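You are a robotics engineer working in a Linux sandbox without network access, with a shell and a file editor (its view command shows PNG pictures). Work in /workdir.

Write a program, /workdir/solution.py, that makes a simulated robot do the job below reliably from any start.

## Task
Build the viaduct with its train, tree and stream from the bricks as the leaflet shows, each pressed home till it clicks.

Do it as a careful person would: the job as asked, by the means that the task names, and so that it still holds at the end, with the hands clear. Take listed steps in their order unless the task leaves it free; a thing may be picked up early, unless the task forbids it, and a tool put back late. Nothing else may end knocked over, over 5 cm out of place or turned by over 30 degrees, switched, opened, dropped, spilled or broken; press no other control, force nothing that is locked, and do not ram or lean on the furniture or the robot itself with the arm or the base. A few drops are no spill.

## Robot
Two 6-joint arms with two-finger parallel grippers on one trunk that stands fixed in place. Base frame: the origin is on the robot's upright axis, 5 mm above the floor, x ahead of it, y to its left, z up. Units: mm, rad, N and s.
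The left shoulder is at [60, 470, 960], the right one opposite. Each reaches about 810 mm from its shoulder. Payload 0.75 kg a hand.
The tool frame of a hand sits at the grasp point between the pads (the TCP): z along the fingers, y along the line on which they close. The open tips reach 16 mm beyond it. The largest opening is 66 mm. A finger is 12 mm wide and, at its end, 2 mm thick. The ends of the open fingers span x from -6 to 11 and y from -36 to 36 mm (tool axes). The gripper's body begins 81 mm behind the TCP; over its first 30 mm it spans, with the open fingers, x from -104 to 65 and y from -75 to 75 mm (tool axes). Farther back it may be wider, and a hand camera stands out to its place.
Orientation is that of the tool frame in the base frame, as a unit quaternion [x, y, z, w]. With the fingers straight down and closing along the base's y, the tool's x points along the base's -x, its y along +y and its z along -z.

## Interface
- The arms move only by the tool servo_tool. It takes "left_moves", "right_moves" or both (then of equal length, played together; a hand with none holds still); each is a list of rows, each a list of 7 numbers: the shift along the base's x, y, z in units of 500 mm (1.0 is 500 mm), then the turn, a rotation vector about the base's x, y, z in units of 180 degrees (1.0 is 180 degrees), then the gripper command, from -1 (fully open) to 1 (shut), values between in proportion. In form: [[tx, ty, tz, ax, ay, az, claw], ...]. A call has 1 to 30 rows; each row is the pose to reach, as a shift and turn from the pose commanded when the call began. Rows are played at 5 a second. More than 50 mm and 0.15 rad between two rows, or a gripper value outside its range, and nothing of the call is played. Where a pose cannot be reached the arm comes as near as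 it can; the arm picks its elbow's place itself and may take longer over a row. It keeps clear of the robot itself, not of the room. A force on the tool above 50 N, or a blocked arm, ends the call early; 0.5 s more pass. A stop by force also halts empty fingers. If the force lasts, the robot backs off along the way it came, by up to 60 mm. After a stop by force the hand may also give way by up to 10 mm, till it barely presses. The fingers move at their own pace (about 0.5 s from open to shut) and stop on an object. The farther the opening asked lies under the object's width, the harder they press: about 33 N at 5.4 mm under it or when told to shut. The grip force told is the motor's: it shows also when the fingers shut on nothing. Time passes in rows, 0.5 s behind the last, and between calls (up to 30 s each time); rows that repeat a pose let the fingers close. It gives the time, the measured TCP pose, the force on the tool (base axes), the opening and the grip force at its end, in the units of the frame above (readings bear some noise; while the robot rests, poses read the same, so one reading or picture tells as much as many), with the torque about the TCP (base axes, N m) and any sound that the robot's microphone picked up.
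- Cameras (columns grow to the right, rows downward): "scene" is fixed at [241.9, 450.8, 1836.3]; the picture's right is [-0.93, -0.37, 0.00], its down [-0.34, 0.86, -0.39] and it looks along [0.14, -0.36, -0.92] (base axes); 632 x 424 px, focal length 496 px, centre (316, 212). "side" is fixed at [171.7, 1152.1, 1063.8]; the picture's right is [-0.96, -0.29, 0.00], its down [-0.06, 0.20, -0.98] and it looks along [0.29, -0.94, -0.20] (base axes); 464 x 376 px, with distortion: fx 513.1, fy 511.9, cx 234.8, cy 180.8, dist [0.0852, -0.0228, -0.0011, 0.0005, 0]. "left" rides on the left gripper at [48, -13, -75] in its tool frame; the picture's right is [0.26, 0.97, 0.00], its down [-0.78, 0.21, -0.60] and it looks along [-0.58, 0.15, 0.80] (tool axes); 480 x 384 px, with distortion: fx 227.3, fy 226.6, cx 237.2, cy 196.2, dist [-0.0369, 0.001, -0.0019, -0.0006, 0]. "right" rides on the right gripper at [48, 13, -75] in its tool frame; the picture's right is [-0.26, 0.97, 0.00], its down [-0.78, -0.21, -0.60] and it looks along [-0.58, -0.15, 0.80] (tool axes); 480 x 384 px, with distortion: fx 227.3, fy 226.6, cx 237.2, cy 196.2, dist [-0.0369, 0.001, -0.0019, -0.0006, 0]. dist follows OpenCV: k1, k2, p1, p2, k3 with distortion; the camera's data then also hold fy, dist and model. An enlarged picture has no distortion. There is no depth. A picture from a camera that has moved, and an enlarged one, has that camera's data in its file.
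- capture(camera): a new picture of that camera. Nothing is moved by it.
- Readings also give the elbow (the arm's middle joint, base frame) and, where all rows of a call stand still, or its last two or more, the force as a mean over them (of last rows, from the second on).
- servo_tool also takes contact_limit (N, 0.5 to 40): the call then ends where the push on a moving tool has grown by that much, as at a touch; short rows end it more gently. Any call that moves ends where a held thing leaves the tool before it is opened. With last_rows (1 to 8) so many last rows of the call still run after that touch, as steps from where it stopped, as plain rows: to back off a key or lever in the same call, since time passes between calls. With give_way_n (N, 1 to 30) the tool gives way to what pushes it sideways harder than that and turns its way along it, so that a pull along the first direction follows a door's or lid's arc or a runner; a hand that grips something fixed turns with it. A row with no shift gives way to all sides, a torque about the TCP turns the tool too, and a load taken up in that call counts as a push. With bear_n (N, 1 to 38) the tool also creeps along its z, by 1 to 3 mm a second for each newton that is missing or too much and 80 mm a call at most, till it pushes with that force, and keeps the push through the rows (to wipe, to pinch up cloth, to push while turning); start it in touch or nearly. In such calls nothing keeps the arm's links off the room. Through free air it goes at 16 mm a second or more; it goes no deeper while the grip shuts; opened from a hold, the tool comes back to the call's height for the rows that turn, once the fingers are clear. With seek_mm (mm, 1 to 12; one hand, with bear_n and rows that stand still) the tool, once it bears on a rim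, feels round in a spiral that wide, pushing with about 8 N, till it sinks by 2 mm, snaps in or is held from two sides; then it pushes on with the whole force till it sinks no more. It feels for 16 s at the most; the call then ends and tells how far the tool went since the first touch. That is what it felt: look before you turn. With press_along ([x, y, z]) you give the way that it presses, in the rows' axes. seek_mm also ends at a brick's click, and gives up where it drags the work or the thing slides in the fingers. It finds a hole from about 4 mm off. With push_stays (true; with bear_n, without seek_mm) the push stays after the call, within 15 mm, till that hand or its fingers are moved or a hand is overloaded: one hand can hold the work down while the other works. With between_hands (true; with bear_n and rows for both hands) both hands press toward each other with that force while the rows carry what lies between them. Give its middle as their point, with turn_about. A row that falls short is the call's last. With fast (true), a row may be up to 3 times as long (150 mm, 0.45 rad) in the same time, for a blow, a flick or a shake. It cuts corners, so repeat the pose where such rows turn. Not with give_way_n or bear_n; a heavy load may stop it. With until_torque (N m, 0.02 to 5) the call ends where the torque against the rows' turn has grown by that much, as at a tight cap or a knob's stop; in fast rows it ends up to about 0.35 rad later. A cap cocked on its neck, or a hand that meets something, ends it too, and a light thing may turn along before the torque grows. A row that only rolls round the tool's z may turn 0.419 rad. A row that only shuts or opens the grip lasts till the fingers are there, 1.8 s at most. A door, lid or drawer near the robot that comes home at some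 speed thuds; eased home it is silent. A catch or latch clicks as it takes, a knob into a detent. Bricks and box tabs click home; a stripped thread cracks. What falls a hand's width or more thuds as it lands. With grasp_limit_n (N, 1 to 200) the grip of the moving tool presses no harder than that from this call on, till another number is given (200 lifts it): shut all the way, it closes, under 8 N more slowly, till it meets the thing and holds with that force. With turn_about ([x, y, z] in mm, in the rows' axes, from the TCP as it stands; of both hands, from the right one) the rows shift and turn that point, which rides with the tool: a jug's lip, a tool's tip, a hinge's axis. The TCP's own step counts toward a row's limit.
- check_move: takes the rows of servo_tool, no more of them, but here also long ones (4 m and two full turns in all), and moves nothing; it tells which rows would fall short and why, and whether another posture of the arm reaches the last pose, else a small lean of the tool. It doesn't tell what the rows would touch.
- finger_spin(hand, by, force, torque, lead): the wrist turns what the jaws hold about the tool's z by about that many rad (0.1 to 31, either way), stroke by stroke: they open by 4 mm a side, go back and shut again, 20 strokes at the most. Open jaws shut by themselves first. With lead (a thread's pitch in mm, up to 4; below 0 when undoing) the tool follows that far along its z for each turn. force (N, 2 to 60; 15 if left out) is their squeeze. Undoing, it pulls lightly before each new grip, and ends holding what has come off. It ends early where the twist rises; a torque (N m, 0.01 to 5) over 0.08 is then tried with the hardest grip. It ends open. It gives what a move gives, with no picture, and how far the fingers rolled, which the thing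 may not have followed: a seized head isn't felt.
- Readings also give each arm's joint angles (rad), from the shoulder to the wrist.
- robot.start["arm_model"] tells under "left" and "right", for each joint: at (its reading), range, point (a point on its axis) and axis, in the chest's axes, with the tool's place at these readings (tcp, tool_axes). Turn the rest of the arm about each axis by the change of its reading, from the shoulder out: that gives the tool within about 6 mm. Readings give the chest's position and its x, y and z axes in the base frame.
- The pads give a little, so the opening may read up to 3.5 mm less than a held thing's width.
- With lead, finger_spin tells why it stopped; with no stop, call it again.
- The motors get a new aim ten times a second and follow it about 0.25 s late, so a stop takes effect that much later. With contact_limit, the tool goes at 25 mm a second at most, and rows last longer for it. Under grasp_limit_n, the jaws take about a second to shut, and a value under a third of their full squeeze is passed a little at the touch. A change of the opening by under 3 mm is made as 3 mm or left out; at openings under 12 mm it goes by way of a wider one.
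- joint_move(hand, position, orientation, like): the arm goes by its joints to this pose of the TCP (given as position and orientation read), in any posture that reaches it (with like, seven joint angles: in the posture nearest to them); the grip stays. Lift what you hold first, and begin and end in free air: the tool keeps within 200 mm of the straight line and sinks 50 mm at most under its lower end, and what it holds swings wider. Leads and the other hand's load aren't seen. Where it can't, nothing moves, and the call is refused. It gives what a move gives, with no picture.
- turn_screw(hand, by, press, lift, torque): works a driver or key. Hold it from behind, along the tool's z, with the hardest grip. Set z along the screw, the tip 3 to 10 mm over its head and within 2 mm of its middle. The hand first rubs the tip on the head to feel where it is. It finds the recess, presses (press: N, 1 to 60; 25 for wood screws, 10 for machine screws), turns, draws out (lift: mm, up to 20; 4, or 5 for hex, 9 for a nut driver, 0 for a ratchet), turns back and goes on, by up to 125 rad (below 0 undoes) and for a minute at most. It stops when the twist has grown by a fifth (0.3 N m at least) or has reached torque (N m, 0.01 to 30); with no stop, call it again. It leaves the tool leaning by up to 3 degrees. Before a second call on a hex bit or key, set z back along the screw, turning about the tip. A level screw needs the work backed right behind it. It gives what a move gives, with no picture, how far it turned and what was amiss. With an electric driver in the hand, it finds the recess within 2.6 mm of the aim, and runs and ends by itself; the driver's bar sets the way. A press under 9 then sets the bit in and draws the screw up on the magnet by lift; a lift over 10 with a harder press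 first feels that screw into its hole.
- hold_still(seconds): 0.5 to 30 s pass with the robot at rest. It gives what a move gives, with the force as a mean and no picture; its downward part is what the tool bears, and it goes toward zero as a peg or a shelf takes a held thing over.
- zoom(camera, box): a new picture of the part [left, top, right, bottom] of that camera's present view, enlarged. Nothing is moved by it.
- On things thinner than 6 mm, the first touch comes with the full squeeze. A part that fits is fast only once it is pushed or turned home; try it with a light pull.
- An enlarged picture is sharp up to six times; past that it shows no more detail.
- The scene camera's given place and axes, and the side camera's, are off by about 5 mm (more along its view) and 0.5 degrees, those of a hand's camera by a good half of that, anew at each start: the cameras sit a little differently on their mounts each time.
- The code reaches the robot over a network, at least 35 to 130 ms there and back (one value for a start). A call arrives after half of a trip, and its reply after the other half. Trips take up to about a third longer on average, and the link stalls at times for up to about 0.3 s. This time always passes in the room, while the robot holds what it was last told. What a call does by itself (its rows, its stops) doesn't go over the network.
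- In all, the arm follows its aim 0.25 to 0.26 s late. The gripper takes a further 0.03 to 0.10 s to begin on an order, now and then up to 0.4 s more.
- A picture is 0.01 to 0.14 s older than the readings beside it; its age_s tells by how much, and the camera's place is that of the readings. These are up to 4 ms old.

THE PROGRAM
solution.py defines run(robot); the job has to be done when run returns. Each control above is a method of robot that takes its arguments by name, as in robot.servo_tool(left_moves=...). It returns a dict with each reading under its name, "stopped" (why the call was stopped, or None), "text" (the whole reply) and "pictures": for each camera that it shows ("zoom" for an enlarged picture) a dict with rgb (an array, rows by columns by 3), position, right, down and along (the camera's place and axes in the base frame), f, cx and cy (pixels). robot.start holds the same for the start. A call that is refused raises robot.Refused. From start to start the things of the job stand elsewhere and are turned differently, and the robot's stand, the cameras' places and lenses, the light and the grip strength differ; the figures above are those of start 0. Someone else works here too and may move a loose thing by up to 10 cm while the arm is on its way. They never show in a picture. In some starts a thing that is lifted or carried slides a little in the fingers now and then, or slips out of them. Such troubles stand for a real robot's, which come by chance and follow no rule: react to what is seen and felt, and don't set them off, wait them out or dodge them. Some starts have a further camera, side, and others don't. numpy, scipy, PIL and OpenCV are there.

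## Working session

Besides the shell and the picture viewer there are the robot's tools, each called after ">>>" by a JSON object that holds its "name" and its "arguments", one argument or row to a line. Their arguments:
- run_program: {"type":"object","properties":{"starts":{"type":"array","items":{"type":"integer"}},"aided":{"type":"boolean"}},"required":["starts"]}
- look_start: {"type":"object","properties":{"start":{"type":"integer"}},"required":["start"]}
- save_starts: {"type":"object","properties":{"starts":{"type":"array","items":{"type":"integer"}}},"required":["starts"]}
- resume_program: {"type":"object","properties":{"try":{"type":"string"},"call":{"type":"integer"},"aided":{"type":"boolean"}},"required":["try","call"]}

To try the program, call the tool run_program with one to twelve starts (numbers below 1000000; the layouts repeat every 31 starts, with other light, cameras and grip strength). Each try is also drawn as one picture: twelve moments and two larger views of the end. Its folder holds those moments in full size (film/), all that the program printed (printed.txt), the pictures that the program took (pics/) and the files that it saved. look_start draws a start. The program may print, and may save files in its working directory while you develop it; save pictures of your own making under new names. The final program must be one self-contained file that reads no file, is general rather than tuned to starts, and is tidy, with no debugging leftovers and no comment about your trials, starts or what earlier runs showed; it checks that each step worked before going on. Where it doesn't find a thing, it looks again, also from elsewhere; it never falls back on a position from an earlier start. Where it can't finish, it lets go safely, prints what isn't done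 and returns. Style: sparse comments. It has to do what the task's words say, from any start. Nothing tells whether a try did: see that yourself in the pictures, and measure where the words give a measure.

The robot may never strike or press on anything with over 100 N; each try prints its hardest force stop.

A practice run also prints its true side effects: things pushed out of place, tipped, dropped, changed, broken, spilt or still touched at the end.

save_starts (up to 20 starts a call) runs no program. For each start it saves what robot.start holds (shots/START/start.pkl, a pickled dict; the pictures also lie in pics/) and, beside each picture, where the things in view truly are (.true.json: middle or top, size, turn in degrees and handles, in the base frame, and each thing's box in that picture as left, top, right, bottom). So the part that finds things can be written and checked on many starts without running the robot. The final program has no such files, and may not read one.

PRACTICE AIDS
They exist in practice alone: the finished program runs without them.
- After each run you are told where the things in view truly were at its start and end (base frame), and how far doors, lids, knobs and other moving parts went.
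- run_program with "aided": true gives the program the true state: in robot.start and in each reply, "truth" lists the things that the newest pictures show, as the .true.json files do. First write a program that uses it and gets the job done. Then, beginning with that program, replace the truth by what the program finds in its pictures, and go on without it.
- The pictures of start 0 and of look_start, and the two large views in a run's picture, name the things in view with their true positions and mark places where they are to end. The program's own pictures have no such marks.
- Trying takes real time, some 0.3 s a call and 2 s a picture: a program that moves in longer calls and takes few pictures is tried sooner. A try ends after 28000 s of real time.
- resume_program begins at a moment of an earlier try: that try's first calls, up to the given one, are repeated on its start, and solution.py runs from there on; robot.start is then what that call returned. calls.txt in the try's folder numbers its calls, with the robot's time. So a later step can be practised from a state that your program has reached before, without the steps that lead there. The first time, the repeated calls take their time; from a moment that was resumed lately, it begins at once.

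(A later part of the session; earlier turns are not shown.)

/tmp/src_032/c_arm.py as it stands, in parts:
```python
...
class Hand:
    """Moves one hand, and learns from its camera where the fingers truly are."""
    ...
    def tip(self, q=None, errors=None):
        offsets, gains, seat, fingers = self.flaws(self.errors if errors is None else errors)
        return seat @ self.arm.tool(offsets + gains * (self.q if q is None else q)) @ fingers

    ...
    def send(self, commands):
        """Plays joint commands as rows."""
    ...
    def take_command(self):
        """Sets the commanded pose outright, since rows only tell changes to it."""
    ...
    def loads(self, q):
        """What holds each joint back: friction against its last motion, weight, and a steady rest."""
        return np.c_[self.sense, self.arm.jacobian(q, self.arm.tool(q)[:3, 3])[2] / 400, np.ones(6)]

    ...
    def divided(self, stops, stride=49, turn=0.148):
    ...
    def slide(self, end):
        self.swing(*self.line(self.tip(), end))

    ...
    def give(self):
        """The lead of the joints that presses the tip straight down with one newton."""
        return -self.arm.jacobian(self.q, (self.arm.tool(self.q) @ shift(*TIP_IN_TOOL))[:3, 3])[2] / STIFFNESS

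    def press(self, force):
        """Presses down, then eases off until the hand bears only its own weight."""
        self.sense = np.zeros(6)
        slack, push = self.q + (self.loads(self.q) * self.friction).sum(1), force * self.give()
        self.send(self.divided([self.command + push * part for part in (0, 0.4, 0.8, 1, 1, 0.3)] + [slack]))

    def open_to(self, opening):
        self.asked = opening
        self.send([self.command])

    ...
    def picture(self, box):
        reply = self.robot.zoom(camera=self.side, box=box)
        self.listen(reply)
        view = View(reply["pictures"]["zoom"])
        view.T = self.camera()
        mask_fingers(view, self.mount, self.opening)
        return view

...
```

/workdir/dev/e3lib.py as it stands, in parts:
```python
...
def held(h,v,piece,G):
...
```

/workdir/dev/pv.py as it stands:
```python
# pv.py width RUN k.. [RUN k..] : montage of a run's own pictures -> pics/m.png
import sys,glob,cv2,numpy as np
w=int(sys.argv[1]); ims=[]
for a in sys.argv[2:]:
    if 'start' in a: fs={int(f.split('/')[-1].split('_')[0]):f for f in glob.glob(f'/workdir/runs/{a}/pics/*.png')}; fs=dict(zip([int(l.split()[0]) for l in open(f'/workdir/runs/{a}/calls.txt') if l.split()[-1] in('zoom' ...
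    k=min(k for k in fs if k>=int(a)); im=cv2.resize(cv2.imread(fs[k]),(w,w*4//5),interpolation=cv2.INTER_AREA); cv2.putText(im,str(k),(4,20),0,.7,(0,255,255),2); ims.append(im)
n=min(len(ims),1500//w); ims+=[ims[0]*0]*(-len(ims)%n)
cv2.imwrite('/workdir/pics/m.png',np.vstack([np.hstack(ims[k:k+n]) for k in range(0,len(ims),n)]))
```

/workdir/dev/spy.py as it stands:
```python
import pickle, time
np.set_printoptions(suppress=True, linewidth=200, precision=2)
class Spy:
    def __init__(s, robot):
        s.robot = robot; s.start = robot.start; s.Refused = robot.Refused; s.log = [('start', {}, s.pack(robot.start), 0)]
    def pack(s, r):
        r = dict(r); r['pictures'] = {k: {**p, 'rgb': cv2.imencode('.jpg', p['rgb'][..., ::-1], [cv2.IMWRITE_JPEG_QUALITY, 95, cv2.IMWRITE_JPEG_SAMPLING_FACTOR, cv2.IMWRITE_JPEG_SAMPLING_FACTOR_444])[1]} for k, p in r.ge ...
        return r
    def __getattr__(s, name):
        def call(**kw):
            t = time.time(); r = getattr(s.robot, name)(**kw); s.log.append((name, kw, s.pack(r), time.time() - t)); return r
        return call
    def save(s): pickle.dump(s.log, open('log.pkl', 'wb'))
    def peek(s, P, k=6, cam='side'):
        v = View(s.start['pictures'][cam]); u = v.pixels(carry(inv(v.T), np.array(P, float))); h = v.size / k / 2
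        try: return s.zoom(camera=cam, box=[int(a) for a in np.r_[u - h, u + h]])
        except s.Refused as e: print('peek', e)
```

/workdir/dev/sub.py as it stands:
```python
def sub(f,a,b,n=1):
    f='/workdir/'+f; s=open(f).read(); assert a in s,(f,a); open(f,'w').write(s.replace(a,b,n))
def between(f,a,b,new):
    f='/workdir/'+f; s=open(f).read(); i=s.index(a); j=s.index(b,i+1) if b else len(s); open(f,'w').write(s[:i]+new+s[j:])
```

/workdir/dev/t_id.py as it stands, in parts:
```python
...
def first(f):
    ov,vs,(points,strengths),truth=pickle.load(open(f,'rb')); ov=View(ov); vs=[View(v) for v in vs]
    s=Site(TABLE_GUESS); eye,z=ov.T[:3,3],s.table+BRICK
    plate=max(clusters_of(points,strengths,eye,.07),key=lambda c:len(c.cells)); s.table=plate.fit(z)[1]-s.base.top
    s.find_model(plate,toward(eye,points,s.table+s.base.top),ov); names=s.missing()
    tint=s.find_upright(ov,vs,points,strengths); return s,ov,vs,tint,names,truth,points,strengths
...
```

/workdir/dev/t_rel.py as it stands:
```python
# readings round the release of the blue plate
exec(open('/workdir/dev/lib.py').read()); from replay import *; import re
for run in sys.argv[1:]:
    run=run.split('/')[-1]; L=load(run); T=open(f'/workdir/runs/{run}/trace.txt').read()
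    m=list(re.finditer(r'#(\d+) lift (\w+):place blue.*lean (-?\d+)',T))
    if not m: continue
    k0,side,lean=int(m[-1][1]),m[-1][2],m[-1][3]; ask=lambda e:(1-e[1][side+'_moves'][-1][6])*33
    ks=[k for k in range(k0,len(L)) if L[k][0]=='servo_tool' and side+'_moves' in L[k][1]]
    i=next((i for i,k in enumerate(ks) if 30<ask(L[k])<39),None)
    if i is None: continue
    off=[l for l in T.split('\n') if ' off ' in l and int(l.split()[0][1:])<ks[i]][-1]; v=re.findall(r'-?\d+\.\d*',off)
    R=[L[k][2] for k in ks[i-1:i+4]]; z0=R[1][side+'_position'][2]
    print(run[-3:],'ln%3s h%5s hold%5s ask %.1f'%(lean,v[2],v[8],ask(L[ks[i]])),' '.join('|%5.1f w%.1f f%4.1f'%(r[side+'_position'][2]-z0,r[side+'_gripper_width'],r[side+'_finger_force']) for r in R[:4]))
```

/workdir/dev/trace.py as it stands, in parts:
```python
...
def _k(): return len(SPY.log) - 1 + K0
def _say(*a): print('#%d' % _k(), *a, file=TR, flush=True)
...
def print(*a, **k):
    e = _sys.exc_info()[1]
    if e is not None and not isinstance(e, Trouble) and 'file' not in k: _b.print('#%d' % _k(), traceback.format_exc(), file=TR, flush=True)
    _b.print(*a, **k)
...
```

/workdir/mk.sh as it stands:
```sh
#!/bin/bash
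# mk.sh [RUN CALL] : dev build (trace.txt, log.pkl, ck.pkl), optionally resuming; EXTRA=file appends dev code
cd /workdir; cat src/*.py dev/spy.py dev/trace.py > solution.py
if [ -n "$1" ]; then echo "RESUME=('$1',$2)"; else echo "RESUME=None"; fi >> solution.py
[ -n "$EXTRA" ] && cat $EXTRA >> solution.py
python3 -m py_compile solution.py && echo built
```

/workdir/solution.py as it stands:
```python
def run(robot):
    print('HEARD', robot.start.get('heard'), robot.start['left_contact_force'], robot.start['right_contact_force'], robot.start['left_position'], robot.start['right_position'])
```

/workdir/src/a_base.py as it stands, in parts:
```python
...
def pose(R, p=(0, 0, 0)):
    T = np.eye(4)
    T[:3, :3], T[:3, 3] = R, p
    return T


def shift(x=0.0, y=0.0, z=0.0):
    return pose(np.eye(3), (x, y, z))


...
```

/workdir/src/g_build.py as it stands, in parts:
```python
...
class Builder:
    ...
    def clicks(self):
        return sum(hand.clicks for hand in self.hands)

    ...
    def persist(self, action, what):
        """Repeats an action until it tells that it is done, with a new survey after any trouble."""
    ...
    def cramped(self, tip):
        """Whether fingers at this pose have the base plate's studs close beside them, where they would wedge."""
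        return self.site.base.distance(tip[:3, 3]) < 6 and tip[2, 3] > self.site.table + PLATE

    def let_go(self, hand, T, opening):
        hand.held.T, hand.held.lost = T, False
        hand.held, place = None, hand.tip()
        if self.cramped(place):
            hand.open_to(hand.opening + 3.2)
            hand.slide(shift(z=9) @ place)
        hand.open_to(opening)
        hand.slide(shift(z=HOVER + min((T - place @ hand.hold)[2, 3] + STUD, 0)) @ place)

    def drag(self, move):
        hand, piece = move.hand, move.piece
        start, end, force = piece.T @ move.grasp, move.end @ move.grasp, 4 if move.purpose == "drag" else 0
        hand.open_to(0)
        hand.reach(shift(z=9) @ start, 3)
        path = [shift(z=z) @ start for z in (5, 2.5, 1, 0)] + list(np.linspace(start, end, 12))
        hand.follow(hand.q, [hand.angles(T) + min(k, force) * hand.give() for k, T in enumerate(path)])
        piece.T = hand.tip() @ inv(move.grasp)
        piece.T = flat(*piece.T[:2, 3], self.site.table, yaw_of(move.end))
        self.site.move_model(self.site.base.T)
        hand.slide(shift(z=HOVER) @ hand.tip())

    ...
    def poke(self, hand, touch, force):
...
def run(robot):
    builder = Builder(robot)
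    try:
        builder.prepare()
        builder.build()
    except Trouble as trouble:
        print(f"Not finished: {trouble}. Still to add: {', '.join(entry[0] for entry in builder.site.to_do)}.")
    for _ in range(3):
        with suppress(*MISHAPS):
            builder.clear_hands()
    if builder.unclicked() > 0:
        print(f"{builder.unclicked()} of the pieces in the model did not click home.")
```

View /workdir/pics/m.png

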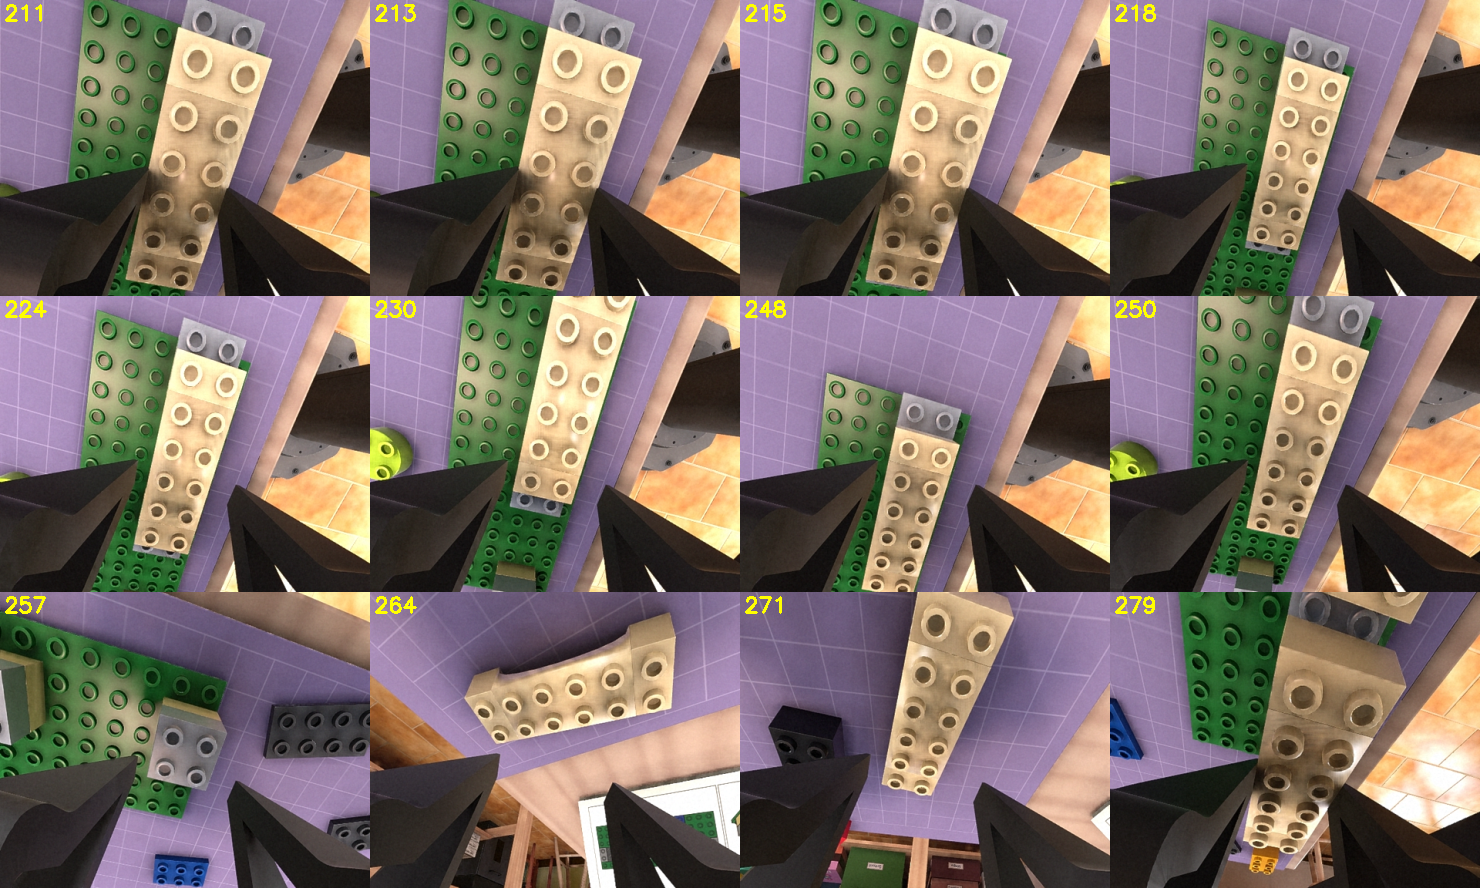

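```bash
cd /workdir && cat > dev/x_poke.py <<'E'

def run(robot):
    r = robot.capture(camera='left')
    class R:
        start = dict(robot.start, pictures=r['pictures']); Refused = robot.Refused
        def __getattr__(s, n): return getattr(robot, n)
    rb = R(); rb.start.setdefault('chest position', [0, -0.2, 960])
    h = Hand(rb, 'left'); h.asked = 40
    l0 = Hand.listen
    def listen(s, rep):
        if rep.get('heard'): print('<%s>' % rep['heard'], end=' ')
    Hand.listen = listen
    Rm = h.tip()[:3, :3]; h.take_command()
    p0 = np.array([352.8, 247.4, 819.8]) + Rm @ TIP_IN_TOOL; u = np.array([-0.276, 0.961, 0])
    for s, dz, f in ((60, -19.2, 24), (-60, -19.2, 24), (60, -19.2, 34), (-60, -19.2, 34), (40, 0, 34), (-40, 0, 34)):
        T = pose(Rm, p0 + s * u + (0, 0, dz + 1))
        try:
            h.asked = 0; h.slide(shift(z=24 - dz) @ T); Builder.poke(None, h, T, f); h.picture(CLOSE_VIEW); h.slide(shift(z=24 - dz) @ T)
        except Trouble as t: print(str(t)[:40]); h.slide(shift(z=24 - dz) @ T); h.take_command()
        print(s, f, '|', end=' ')
E
cat src/*.py dev/x_poke.py > solution.py
```

```text
(no output)
```

>>> {"name": "resume_program", "arguments": {
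  "try": "034_start154",
  "call": 255
}}

```text
start 154: the program ran to its end; ended at 359 s after 50 calls; force stops 0; side effects: none; picture: runs/039_start154/film.png
truly, at the start (base frame, mm): green base plate middle [365.0, 285.0, 745.0], turned 106.0 degrees; beige two-by-two brick middle [388.0, 502.0, 752.0], turned 107.0 degrees; beige two-by-two brick middle [603.0, 212.0, 752.0], turned 114.0 degrees; beige two-by-two brick middle [471.0, 36.0, 752.0], turned -101.0 degrees; grey two-by-two brick middle [518.0, 315.0, 752.0], turned -93.0 degrees; grey two-by-two brick middle [292.0, 231.0, 752.0], turned -164.0 degrees; grey two-by-two brick middle [587.0, 328.0, 752.0], turned 159.0 degrees; beige two-by-six arch brick middle [622.0, 105.0, 752.0], turned 94.0 degrees; beige two-by-six arch brick middle [391.0, -22.0, 752.0], turned 24.0 degrees; dark grey two-by-four building plate middle [308.0, 552.0, 745.0], turned 129.0 degrees; dark grey two-by-four building plate middle [272.0, 453.0, 745.0], turned -58.0 degrees; dark grey two-by-four building plate middle [478.0, 534.0, 745.0], turned -48.0 degrees; black two-by-four brick middle [532.0, 78.0, 752.0], turned -83.0 degrees; yellow two-by-three brick middle [249.0, 553.0, 752.0], turned -72.0 degrees; red two-by-two brick middle [538.0, -4.0, 752.0], turned -109.0 degrees; red two-by-two sloped brick middle [391.0, 616.0, 752.0], turned -25.0 degrees
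truly, at the end (base frame, mm): green base plate middle [353.0, 296.0, 745.0], turned 106.0 degrees; beige two-by-two brick middle [363.0, 199.0, 758.0], turned 106.0 degrees; beige two-by-two brick middle [311.0, 384.0, 758.0], turned -74.0 degrees; beige two-by-two brick middle [337.0, 292.0, 758.0], turned 16.0 degrees; grey two-by-two brick middle [337.0, 292.0, 777.0], turned 106.0 degrees; grey two-by-two brick middle [363.0, 199.0, 777.0], turned 106.0 degrees; grey two-by-two brick middle [311.0, 384.0, 777.0], turned 16.0 degrees; beige two-by-six arch brick middle [622.0, 105.0, 752.0], turned 94.0 degrees; beige two-by-six arch brick middle [350.0, 246.0, 797.0], turned -74.0 degrees; dark grey two-by-four building plate middle [308.0, 552.0, 745.0], turned 129.0 degrees; dark grey two-by-four building plate middle [272.0, 453.0, 745.0], turned -58.0 degrees; dark grey two-by-four building plate middle [478.0, 534.0, 745.0], turned -48.0 degrees; black two-by-four brick middle [532.0, 78.0, 752.0], turned -83.0 degrees; yellow two-by-three brick middle [249.0, 553.0, 752.0], turned -72.0 degrees; red two-by-two brick middle [539.0, -4.0, 752.0], turned -109.0 degrees; red two-by-two sloped brick middle [391.0, 616.0, 752.0], turned -25.0 degrees
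60 24 | -60 24 | 60 34 | -60 34 | 40 34 | -40 34 |
```

```bash
cd /workdir; grep -E '^#3(4[5-9]|5[0-9]|60) ' runs/032_start134/trace.txt | cut -c1-140;  grep -E '^#3(4[5-9]|5[0-9]|6[0-9]|7[0-9]) ' runs/032_start111/trace.txt | cut -c1-110; for r in runs/0{2[1-9],3[0-3]}_*; do c=$(grep -E '^#[0-9]+ +! ' $r/trace.txt | grep -o click | wc -l); p=$(grep -E '^#[0-9]+ +! ' $r/trace.txt | grep -o pop | wc -l); [ $((c-p)) -ne 19 ] && echo -n "${r#runs/}:$((c-p)) "; done; python3 dev/pv.py 250 039_start154 2 12 20 28 36 44
```

```text
#346   off [-0.98  0.5   7.4  -0.02 -0.26 -0.05] hold [ 1.4 -0.1  1.9] sh 0.85 base [319.  166.8] F 3.0
#348   off [ 0.82 -0.32  4.8  -0.19 -1.11 -0.23] hold [ 1.4 -0.1  1.9] sh 0.88 base [318.9 166.6] F 6.3
#350   off [ 1.65  0.3   4.18 -0.2   0.26  0.36] hold [ 1.4 -0.1  1.9] sh 0.88 base [318.5 167. ] F 5.1
#352   off [0.08 0.06 3.71 0.06 0.89 0.31] hold [ 1.4 -0.1  1.9] sh 0.86 base [318.5 167.3] F 5.4
#353   press 24 8
#354   off [-0.07  0.31  0.43 -0.15  0.72 -0.08] hold [ 1.4 -0.1  1.9] sh 0.86 base [316.4 169.8] F -2.8
#355   ! pop None
#357   gap 1.1/0.1 sh 0.95
#358   reach [1.6 1.4 1.2]
#360   ! click, click None
#360   press 18 9
#346   off [-1.56  0.68  8.67  0.29  0.02 -0.14] hold [-1.9 -0.3  6.7] sh 0.87 base [316.3  53.2] F 4.2
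#348   off [-1.51  0.63  8.21 -0.28  0.39 -0.06] hold [-1.9 -0.3  6.7] sh 0.85 base [317.8  53.4] F 14.6
#349   ! click, click None
#350   off [-0.29  0.56  6.27  0.35  0.45 -0.27] hold [-1.9 -0.3  6.7] sh 0.87 base [317.4  53.5] F 17.9
#351   ! pop None
#352   off [-0.25  0.59  6.21  0.2   0.9  -0.11] hold [-1.9 -0.3  6.6] sh 0.87 base [319.1  52.6] F 20.6
#353   ! click None
#354   off [-0.25  0.59  6.33 -0.15  0.36  0.14] hold [-1.9 -0.3  6.6] sh 0.87 base [322.2  51.8] F 20.7
#355   ! click, pop None
#356   off [-0.28  0.63  6.35  0.03  0.36  0.06] hold [-2.  -0.3  6.6] sh 0.88 base [325.8  51.1] F 23.7
#357   ! click, pop None
#358   off [-0.29  0.67  6.62 -0.3   0.42  0.25] hold [-2.  -0.3  6.5] sh 0.87 base [329.3  50.2] F 22.2
#359   ! click None
#360   off [-0.28  0.65  6.5   0.24  0.7  -0.17] hold [-2.  -0.3  6.5] sh 0.86 base [332.5  48. ] F 21.5
#361   ! pop, click None
#362   off [-0.29  0.52  6.19  0.37  0.64  0.18] hold [-2.  -0.3  6.5] sh 0.89 base [336.8  46.8] F 20.8
#362 TROUBLE it does not find its studs
#365   gap 6.3/0.2 sh 0.96
#366   reach [1.  0.1 1. ]
#368   ! pop None
#368   press 18 8
#371   gap 6.6/0.1 sh 0.90
#372   reach [-0.8  0.   0.4]
#374   ! click None
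#374   press 24 9
#377   gap 6.5/0.1 sh 0.98
#378   reach [-0.2 -0.1 -0.8]
021_start48:16 022_start70:18 022_start77:8 023_start68:17 023_start76:7 023_start81:5 023_start84:18 024_start68:10 025_start72:0 025_start76:0 025_start78:0 025_start84:0 026_start90:7 026_start91:2 026_start92:7 026_start93:12 026_start94:10 026_start95:1 027_start99:14 028_start109:16 028_start90:15 028_start92:7 029_start110:16 029_start111:9 029_start112:16 029_start113:5 029_start114:13 029_start115:7 029_start116:9 030_start120:18 031_start120:2 032_start111:10 032_start113:13 032_start130:11 032_start133:14 Traceback (most recent call last):
  File "/workdir/dev/pv.py", line 6, in <module>
    k=min(k for k in fs if k>=int(a)); im=cv2.resize(cv2.imread(fs[k]),(w,w*4//5),interpolation=cv2.INTER_AREA); cv2.putText(im,str(k),(4,20),0,.7,(0,255,255),2); ims.append(im)
ValueError: min() iterable argument is empty
```

View /workdir/pics/m.png

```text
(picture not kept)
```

```bash
cd /workdir && sed -i 's/for s, dz, f in .*/for s, dz, f in ((60, -19.2, 18), (-60, -19.2, 18), (0, 0, 18), (0, 0, 24)):/' dev/x_poke.py && cat src/*.py dev/x_poke.py > solution.py
```

```text
(no output)
```

>>> {"name": "resume_program", "arguments": {
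  "try": "034_start154",
  "call": 217
}}

```text
start 154: the program ran to its end; ended at 300 s after 34 calls; force stops 0; side effects: none; picture: runs/040_start154/film.png
truly, at the start (base frame, mm): green base plate middle [365.0, 285.0, 745.0], turned 106.0 degrees; beige two-by-two brick middle [388.0, 502.0, 752.0], turned 107.0 degrees; beige two-by-two brick middle [603.0, 212.0, 752.0], turned 114.0 degrees; beige two-by-two brick middle [471.0, 36.0, 752.0], turned -101.0 degrees; grey two-by-two brick middle [518.0, 315.0, 752.0], turned -93.0 degrees; grey two-by-two brick middle [292.0, 231.0, 752.0], turned -164.0 degrees; grey two-by-two brick middle [587.0, 328.0, 752.0], turned 159.0 degrees; beige two-by-six arch brick middle [622.0, 105.0, 752.0], turned 94.0 degrees; beige two-by-six arch brick middle [391.0, -22.0, 752.0], turned 24.0 degrees; dark grey two-by-four building plate middle [308.0, 552.0, 745.0], turned 129.0 degrees; dark grey two-by-four building plate middle [272.0, 453.0, 745.0], turned -58.0 degrees; dark grey two-by-four building plate middle [478.0, 534.0, 745.0], turned -48.0 degrees; black two-by-four brick middle [532.0, 78.0, 752.0], turned -83.0 degrees; yellow two-by-three brick middle [249.0, 553.0, 752.0], turned -72.0 degrees; red two-by-two brick middle [538.0, -4.0, 752.0], turned -109.0 degrees; red two-by-two sloped brick middle [391.0, 616.0, 752.0], turned -25.0 degrees
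truly, at the end (base frame, mm): green base plate middle [354.0, 294.0, 745.0], turned 105.0 degrees; beige two-by-two brick middle [364.0, 198.0, 758.0], turned 105.0 degrees; beige two-by-two brick middle [313.0, 383.0, 758.0], turned -75.0 degrees; beige two-by-two brick middle [338.0, 290.0, 758.0], turned 15.0 degrees; grey two-by-two brick middle [338.0, 290.0, 777.0], turned 106.0 degrees; grey two-by-two brick middle [364.0, 198.0, 777.0], turned 105.0 degrees; grey two-by-two brick middle [313.0, 383.0, 777.0], turned 15.0 degrees; beige two-by-six arch brick middle [622.0, 105.0, 752.0], turned 94.0 degrees; beige two-by-six arch brick middle [351.0, 244.0, 797.0], turned -75.0 degrees; dark grey two-by-four building plate middle [308.0, 552.0, 745.0], turned 129.0 degrees; dark grey two-by-four building plate middle [272.0, 453.0, 745.0], turned -58.0 degrees; dark grey two-by-four building plate middle [478.0, 534.0, 745.0], turned -48.0 degrees; black two-by-four brick middle [532.0, 78.0, 752.0], turned -83.0 degrees; yellow two-by-three brick middle [249.0, 553.0, 752.0], turned -72.0 degrees; red two-by-two brick middle [538.0, -4.0, 752.0], turned -109.0 degrees; red two-by-two sloped brick middle [391.0, 616.0, 752.0], turned -25.0 degrees
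60 18 | <click> -60 18 | 0 18 | 0 24 |
```

```bash
cd /workdir && ls runs/040_start154/pics runs/040_start154/film runs/039_start154/pics | head -70 | tr '\n' ' '; python3 - <<'E'
import cv2,glob,numpy as np
ims=[cv2.resize(cv2.imread(f),(370,296),interpolation=cv2.INTER_AREA) for f in sorted(glob.glob('/workdir/runs/040_start154/pics/*zoom*.png'))[-4:]]
cv2.imwrite('/workdir/pics/m.png',np.hstack(ims))
E
```

```text
runs/039_start154/pics: 293_left.json 293_left.png 302_zoom.json 302_zoom.png 310_zoom.json 310_zoom.png 319_zoom.json 319_zoom.png 327_zoom.json 327_zoom.png 336_zoom.json 336_zoom.png 344_zoom.json 344_zoom.png  runs/040_start154/film: 00_260s.png 01_260s.png 02_274s.png 03_274s.png 04_274s.png 05_274s.png 06_288s.png 07_288s.png 08_288s.png 09_288s.png 10_300s.png 11_300s.png  runs/040_start154/pics: 250_left.json 250_left.png 258_zoom.json 258_zoom.png 267_zoom.json 267_zoom.png 276_zoom.json 276_zoom.png 284_zoom.json 284_zoom.png 
```

View /workdir/pics/m.png

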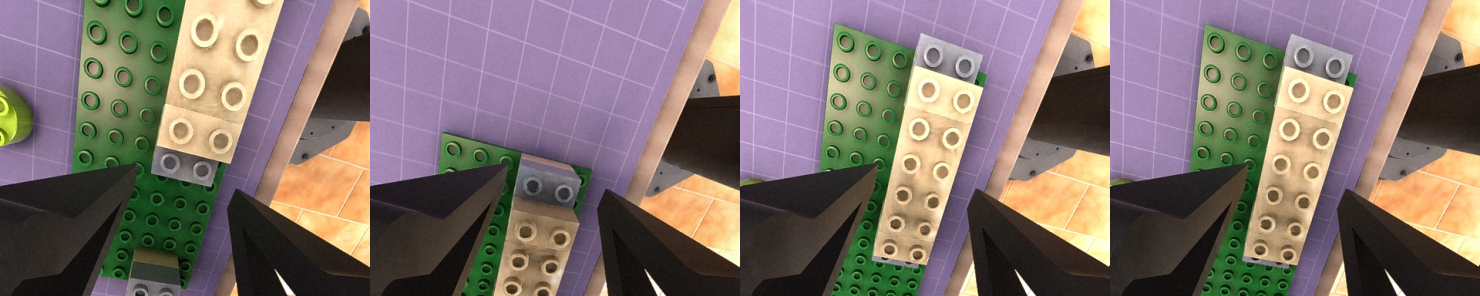

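```bash
cd /workdir; cat dev/x_limit.py; python3 - <<'E'
import sys; sys.path.insert(0,'/workdir/dev')
from sub import *
between('src/c_arm.py','    def press(self, force):','    def open_to(','''    def slack(self):
        """The command at which the arm bears only its own weight."""
        self.sense = np.zeros(6)
        return self.q + (self.loads(self.q) * self.friction).sum(1)

    def press(self, force):
        push = force * self.give()
        self.send(self.divided([self.command + push * part for part in (0, 0.4, 0.8, 1, 1, 0.3)] + [self.slack()]))

''')
between('src/g_build.py','    def let_go(self','    def drag(','''    def slip_out(self, hand):
        """Draws the fingers up out of the studs; if they cannot open then, they are wedged and have to shut first."""
        place, width = hand.tip(), hand.opening
        for height in (2, 4, 6, 8):
            hand.asked = width + 3.2
            hand.send([hand.slack()])
            hand.slide(shift(z=9) @ place)
            hand.open_to(RELEASE_OPENING)
            if hand.opening > RELEASE_OPENING - 2:
                break
            hand.slide(shift(z=height) @ place)
            hand.open_to(0)

    def let_go(self, hand, T, opening):
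        hand.held.T, hand.held.lost = T, False
        hand.held, place = None, hand.tip()
        if self.cramped(place):
            self.slip_out(hand)
        hand.open_to(opening)
        hand.slide(shift(z=HOVER + min((T - place @ hand.hold)[2, 3] + STUD, 0)) @ place)

''')
sub('src/g_build.py','of the pieces in the model did not click home.','of the pieces in the model gave no click, however they were pressed.')
E
python3 dev/t_rel.py runs/030_* runs/033_*
```

```text
_rec=Builder.take_stock; NREC=[0]
def _r(b,*a):
    NREC[0]+=1
    if NREC[0]>14: raise RuntimeError('too many troubles')
    _rec(b,*a)
Builder.take_stock=_r
118 ln 20 h 3.87 hold  2.4 ask 34.0 |  0.2 w30.8 f24.5 |  0.0 w34.0 f 0.6 |  8.0 w33.8 f 0.1 |  8.3 w39.8 f 0.0
119 ln 20 h 3.22 hold  2.6 ask 33.9 | -0.2 w30.7 f33.1 |  0.0 w33.6 f 0.0 | 11.4 w33.6 f 0.0 | 12.9 w39.7 f 0.1
120 ln 20 h 3.64 hold  2.4 ask 34.0 |  1.1 w30.8 f33.1 |  0.0 w33.8 f 0.1 | 10.8 w33.8 f 0.0 | 12.3 w39.8 f 0.1
121 ln 20 h 3.49 hold  6.6 ask 33.6 | -0.8 w30.4 f29.2 |  0.0 w33.5 f 0.1 |  9.7 w33.5 f 0.0 |  9.6 w39.4 f 0.0
122 ln 20 h 3.47 hold  2.2 ask 34.0 |  0.9 w30.8 f32.9 |  0.0 w33.8 f 0.0 | 10.0 w33.8 f 0.1 | 10.2 w39.7 f 0.1
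123 ln 20 h 3.64 hold  1.7 ask 34.0 |  0.7 w30.8 f32.1 |  0.0 w33.8 f 0.0 |  7.4 w33.8 f 0.2 |  7.8 w39.8 f 0.2
124 ln 35 h 3.37 hold  3.4 ask 34.0 |  1.6 w30.8 f32.5 |  0.0 w33.7 f 0.2 | 12.4 w33.7 f 0.1 | 12.5 w39.6 f 0.1
125 ln 28 h 3.52 hold  2.8 ask 33.8 | -0.1 w30.6 f33.0 |  0.0 w33.8 f 0.3 | 10.5 w33.8 f 0.0 | 10.6 w39.6 f 0.1
126 ln 20 h 3.56 hold  2.9 ask 34.0 |  1.0 w30.8 f32.7 |  0.0 w33.8 f 0.2 |  9.5 w33.8 f 0.0 | 11.3 w39.8 f 0.0
127 ln 20 h 3.32 hold   2. ask 33.9 |  1.2 w30.7 f32.7 |  0.0 w33.6 f 0.0 |  7.1 w33.7 f 0.1 |  9.9 w39.7 f 0.2
128 ln 20 h 3.41 hold  3.4 ask 33.9 |  0.0 w30.7 f32.7 |  0.0 w33.8 f 0.0 | 10.1 w33.8 f 0.1 | 10.8 w39.7 f 0.2
129 ln 20 h 3.14 hold  2.6 ask 33.8 |  1.8 w30.6 f32.7 |  0.0 w33.6 f 0.0 | 11.4 w33.6 f 0.0 | 13.0 w39.6 f 0.0
135 ln 28 h 3.35 hold  3.6 ask 33.9 |  0.0 w30.7 f25.8 |  0.0 w33.9 f 0.1 | 10.7 w33.9 f 0.2 | 11.2 w39.7 f 0.1
136 ln 20 h 3.84 hold  1.8 ask 34.3 |  1.4 w31.1 f20.5 |  0.0 w33.9 f 0.1 | 11.4 w33.9 f 0.0 | 12.2 w40.0 f 0.0
137 ln 20 h 3.56 hold  2.4 ask 33.9 |  0.0 w30.7 f33.6 |  0.0 w33.6 f 0.1 |  8.0 w33.6 f 0.1 |  8.2 w39.7 f 0.0
138 ln 28 h 3.21 hold  3.5 ask 33.9 | -0.3 w30.7 f33.3 |  0.0 w33.6 f 0.1 |  9.6 w33.6 f 0.0 |  9.5 w39.7 f 0.1
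139 ln 28 h 3.73 hold  2.6 ask 34.0 |  1.7 w30.8 f32.9 |  0.0 w33.6 f 0.0 | 11.3 w33.6 f 0.0 | 11.6 w39.7 f 0.0
140 ln 35 h 3.34 hold  3.1 ask 34.0 |  0.3 w30.8 f33.6 |  0.0 w33.8 f 0.1 | 11.7 w33.8 f 0.0 | 12.1 w39.5 f 0.2
141 ln 20 h 3.34 hold   2. ask 34.1 | -0.3 w30.9 f23.5 |  0.0 w33.8 f 0.0 | 10.1 w33.8 f 0.1 | 10.3 w39.8 f 0.1
142 ln 20 h 3.35 hold  3.3 ask 33.9 |  1.7 w30.7 f33.1 |  0.0 w33.7 f 0.1 |  9.2 w33.7 f 0.1 |  9.5 w39.6 f 0.1
143 ln 20 h 3.39 hold  2.2 ask 34.0 |  0.7 w30.8 f33.3 |  0.0 w33.8 f 0.0 | 10.4 w33.6 f 0.1 | 10.4 w39.7 f 0.0
144 ln 20 h 3.64 hold  2.9 ask 33.9 | -0.1 w30.7 f32.6 |  0.0 w33.7 f 0.1 |  9.5 w33.7 f 0.0 |  9.1 w39.7 f 0.2
145 ln 20 h 3.57 hold  1.9 ask 34.0 |  0.5 w30.8 f31.0 |  0.0 w33.8 f 0.5 | 11.2 w33.8 f 0.1 | 11.0 w39.8 f 0.1
146 ln 20 h 3.82 hold  1.8 ask 34.0 |  0.8 w30.8 f28.0 |  0.0 w33.7 f 0.2 |  6.1 w33.8 f 0.1 |  7.6 w39.8 f 0.1
```

```bash
cd /workdir && grep -n "to_do\|STEPS" src/*.py | cut -c1-170
```

```text
src/a_base.py:53:STEPS = [entry for step in LEAFLET for entry in step]
src/d_survey.py:230:        self.to_do, self.setbacks = STEPS, []
src/d_survey.py:262:        self.to_do, self.setbacks = self.to_do[1:], []
src/d_survey.py:266:        self.to_do = STEPS[len(self.model) - 1:]
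src/d_survey.py:305:        wanted = Counter(entry[0] for entry in self.to_do)
src/f_plan.py:221:        return Planner(site, hands, piece, site.target(*site.to_do[0]), daring)
src/f_plan.py:238:    named = [piece for piece in site.loose if piece.name == site.to_do[0][0]]
src/f_plan.py:247:        if site.margin(site.target(*site.to_do[0]).T[:2, 3]) > BRINK:
src/g_build.py:73:        for entry in site.to_do:
src/g_build.py:82:        for _ in range(len(STEPS) + 12):
src/g_build.py:83:            name, silent = site.to_do[0][0], self.unclicked()
src/g_build.py:86:            if self.unclicked() > (silent if site.to_do else 0):
src/g_build.py:88:            if not site.to_do:
src/g_build.py:411:        print(f"Not finished: {trouble}. Still to add: {', '.join(entry[0] for entry in builder.site.to_do)}.")
```

```bash
cd /workdir && cat > dev/x_wedge.py <<'E'
# blue plate first and alone; the hand is loaded before the release, and in most starts stays so (forced wedge)
STEPS.insert(0, STEPS.pop(16))
def _b(b):
    b.persist(b.bring, 'bring'); b.persist(b.press_home, 'home')
    if len(b.site.model) < 2: b.persist(b.bring, 'bring'); b.persist(b.press_home, 'home')
    print('model', len(b.site.model), 'clicks', b.clicks())
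Builder.build = _b
_so = Builder.slip_out
def _s(b, h):
    forced = int(b.site.table * 1000) % 4 > 0
    h.send([h.command + 7 * h.give()]); _say('forced', forced)
    if forced:
        def once(): del h.slack; return h.command
        h.slack = once
    k = _k(); _so(b, h); print('forced', forced, 'calls', _k() - k)
Builder.slip_out = _s
E
EXTRA=dev/x_wedge.py ./mk.sh
```

```text
built
```

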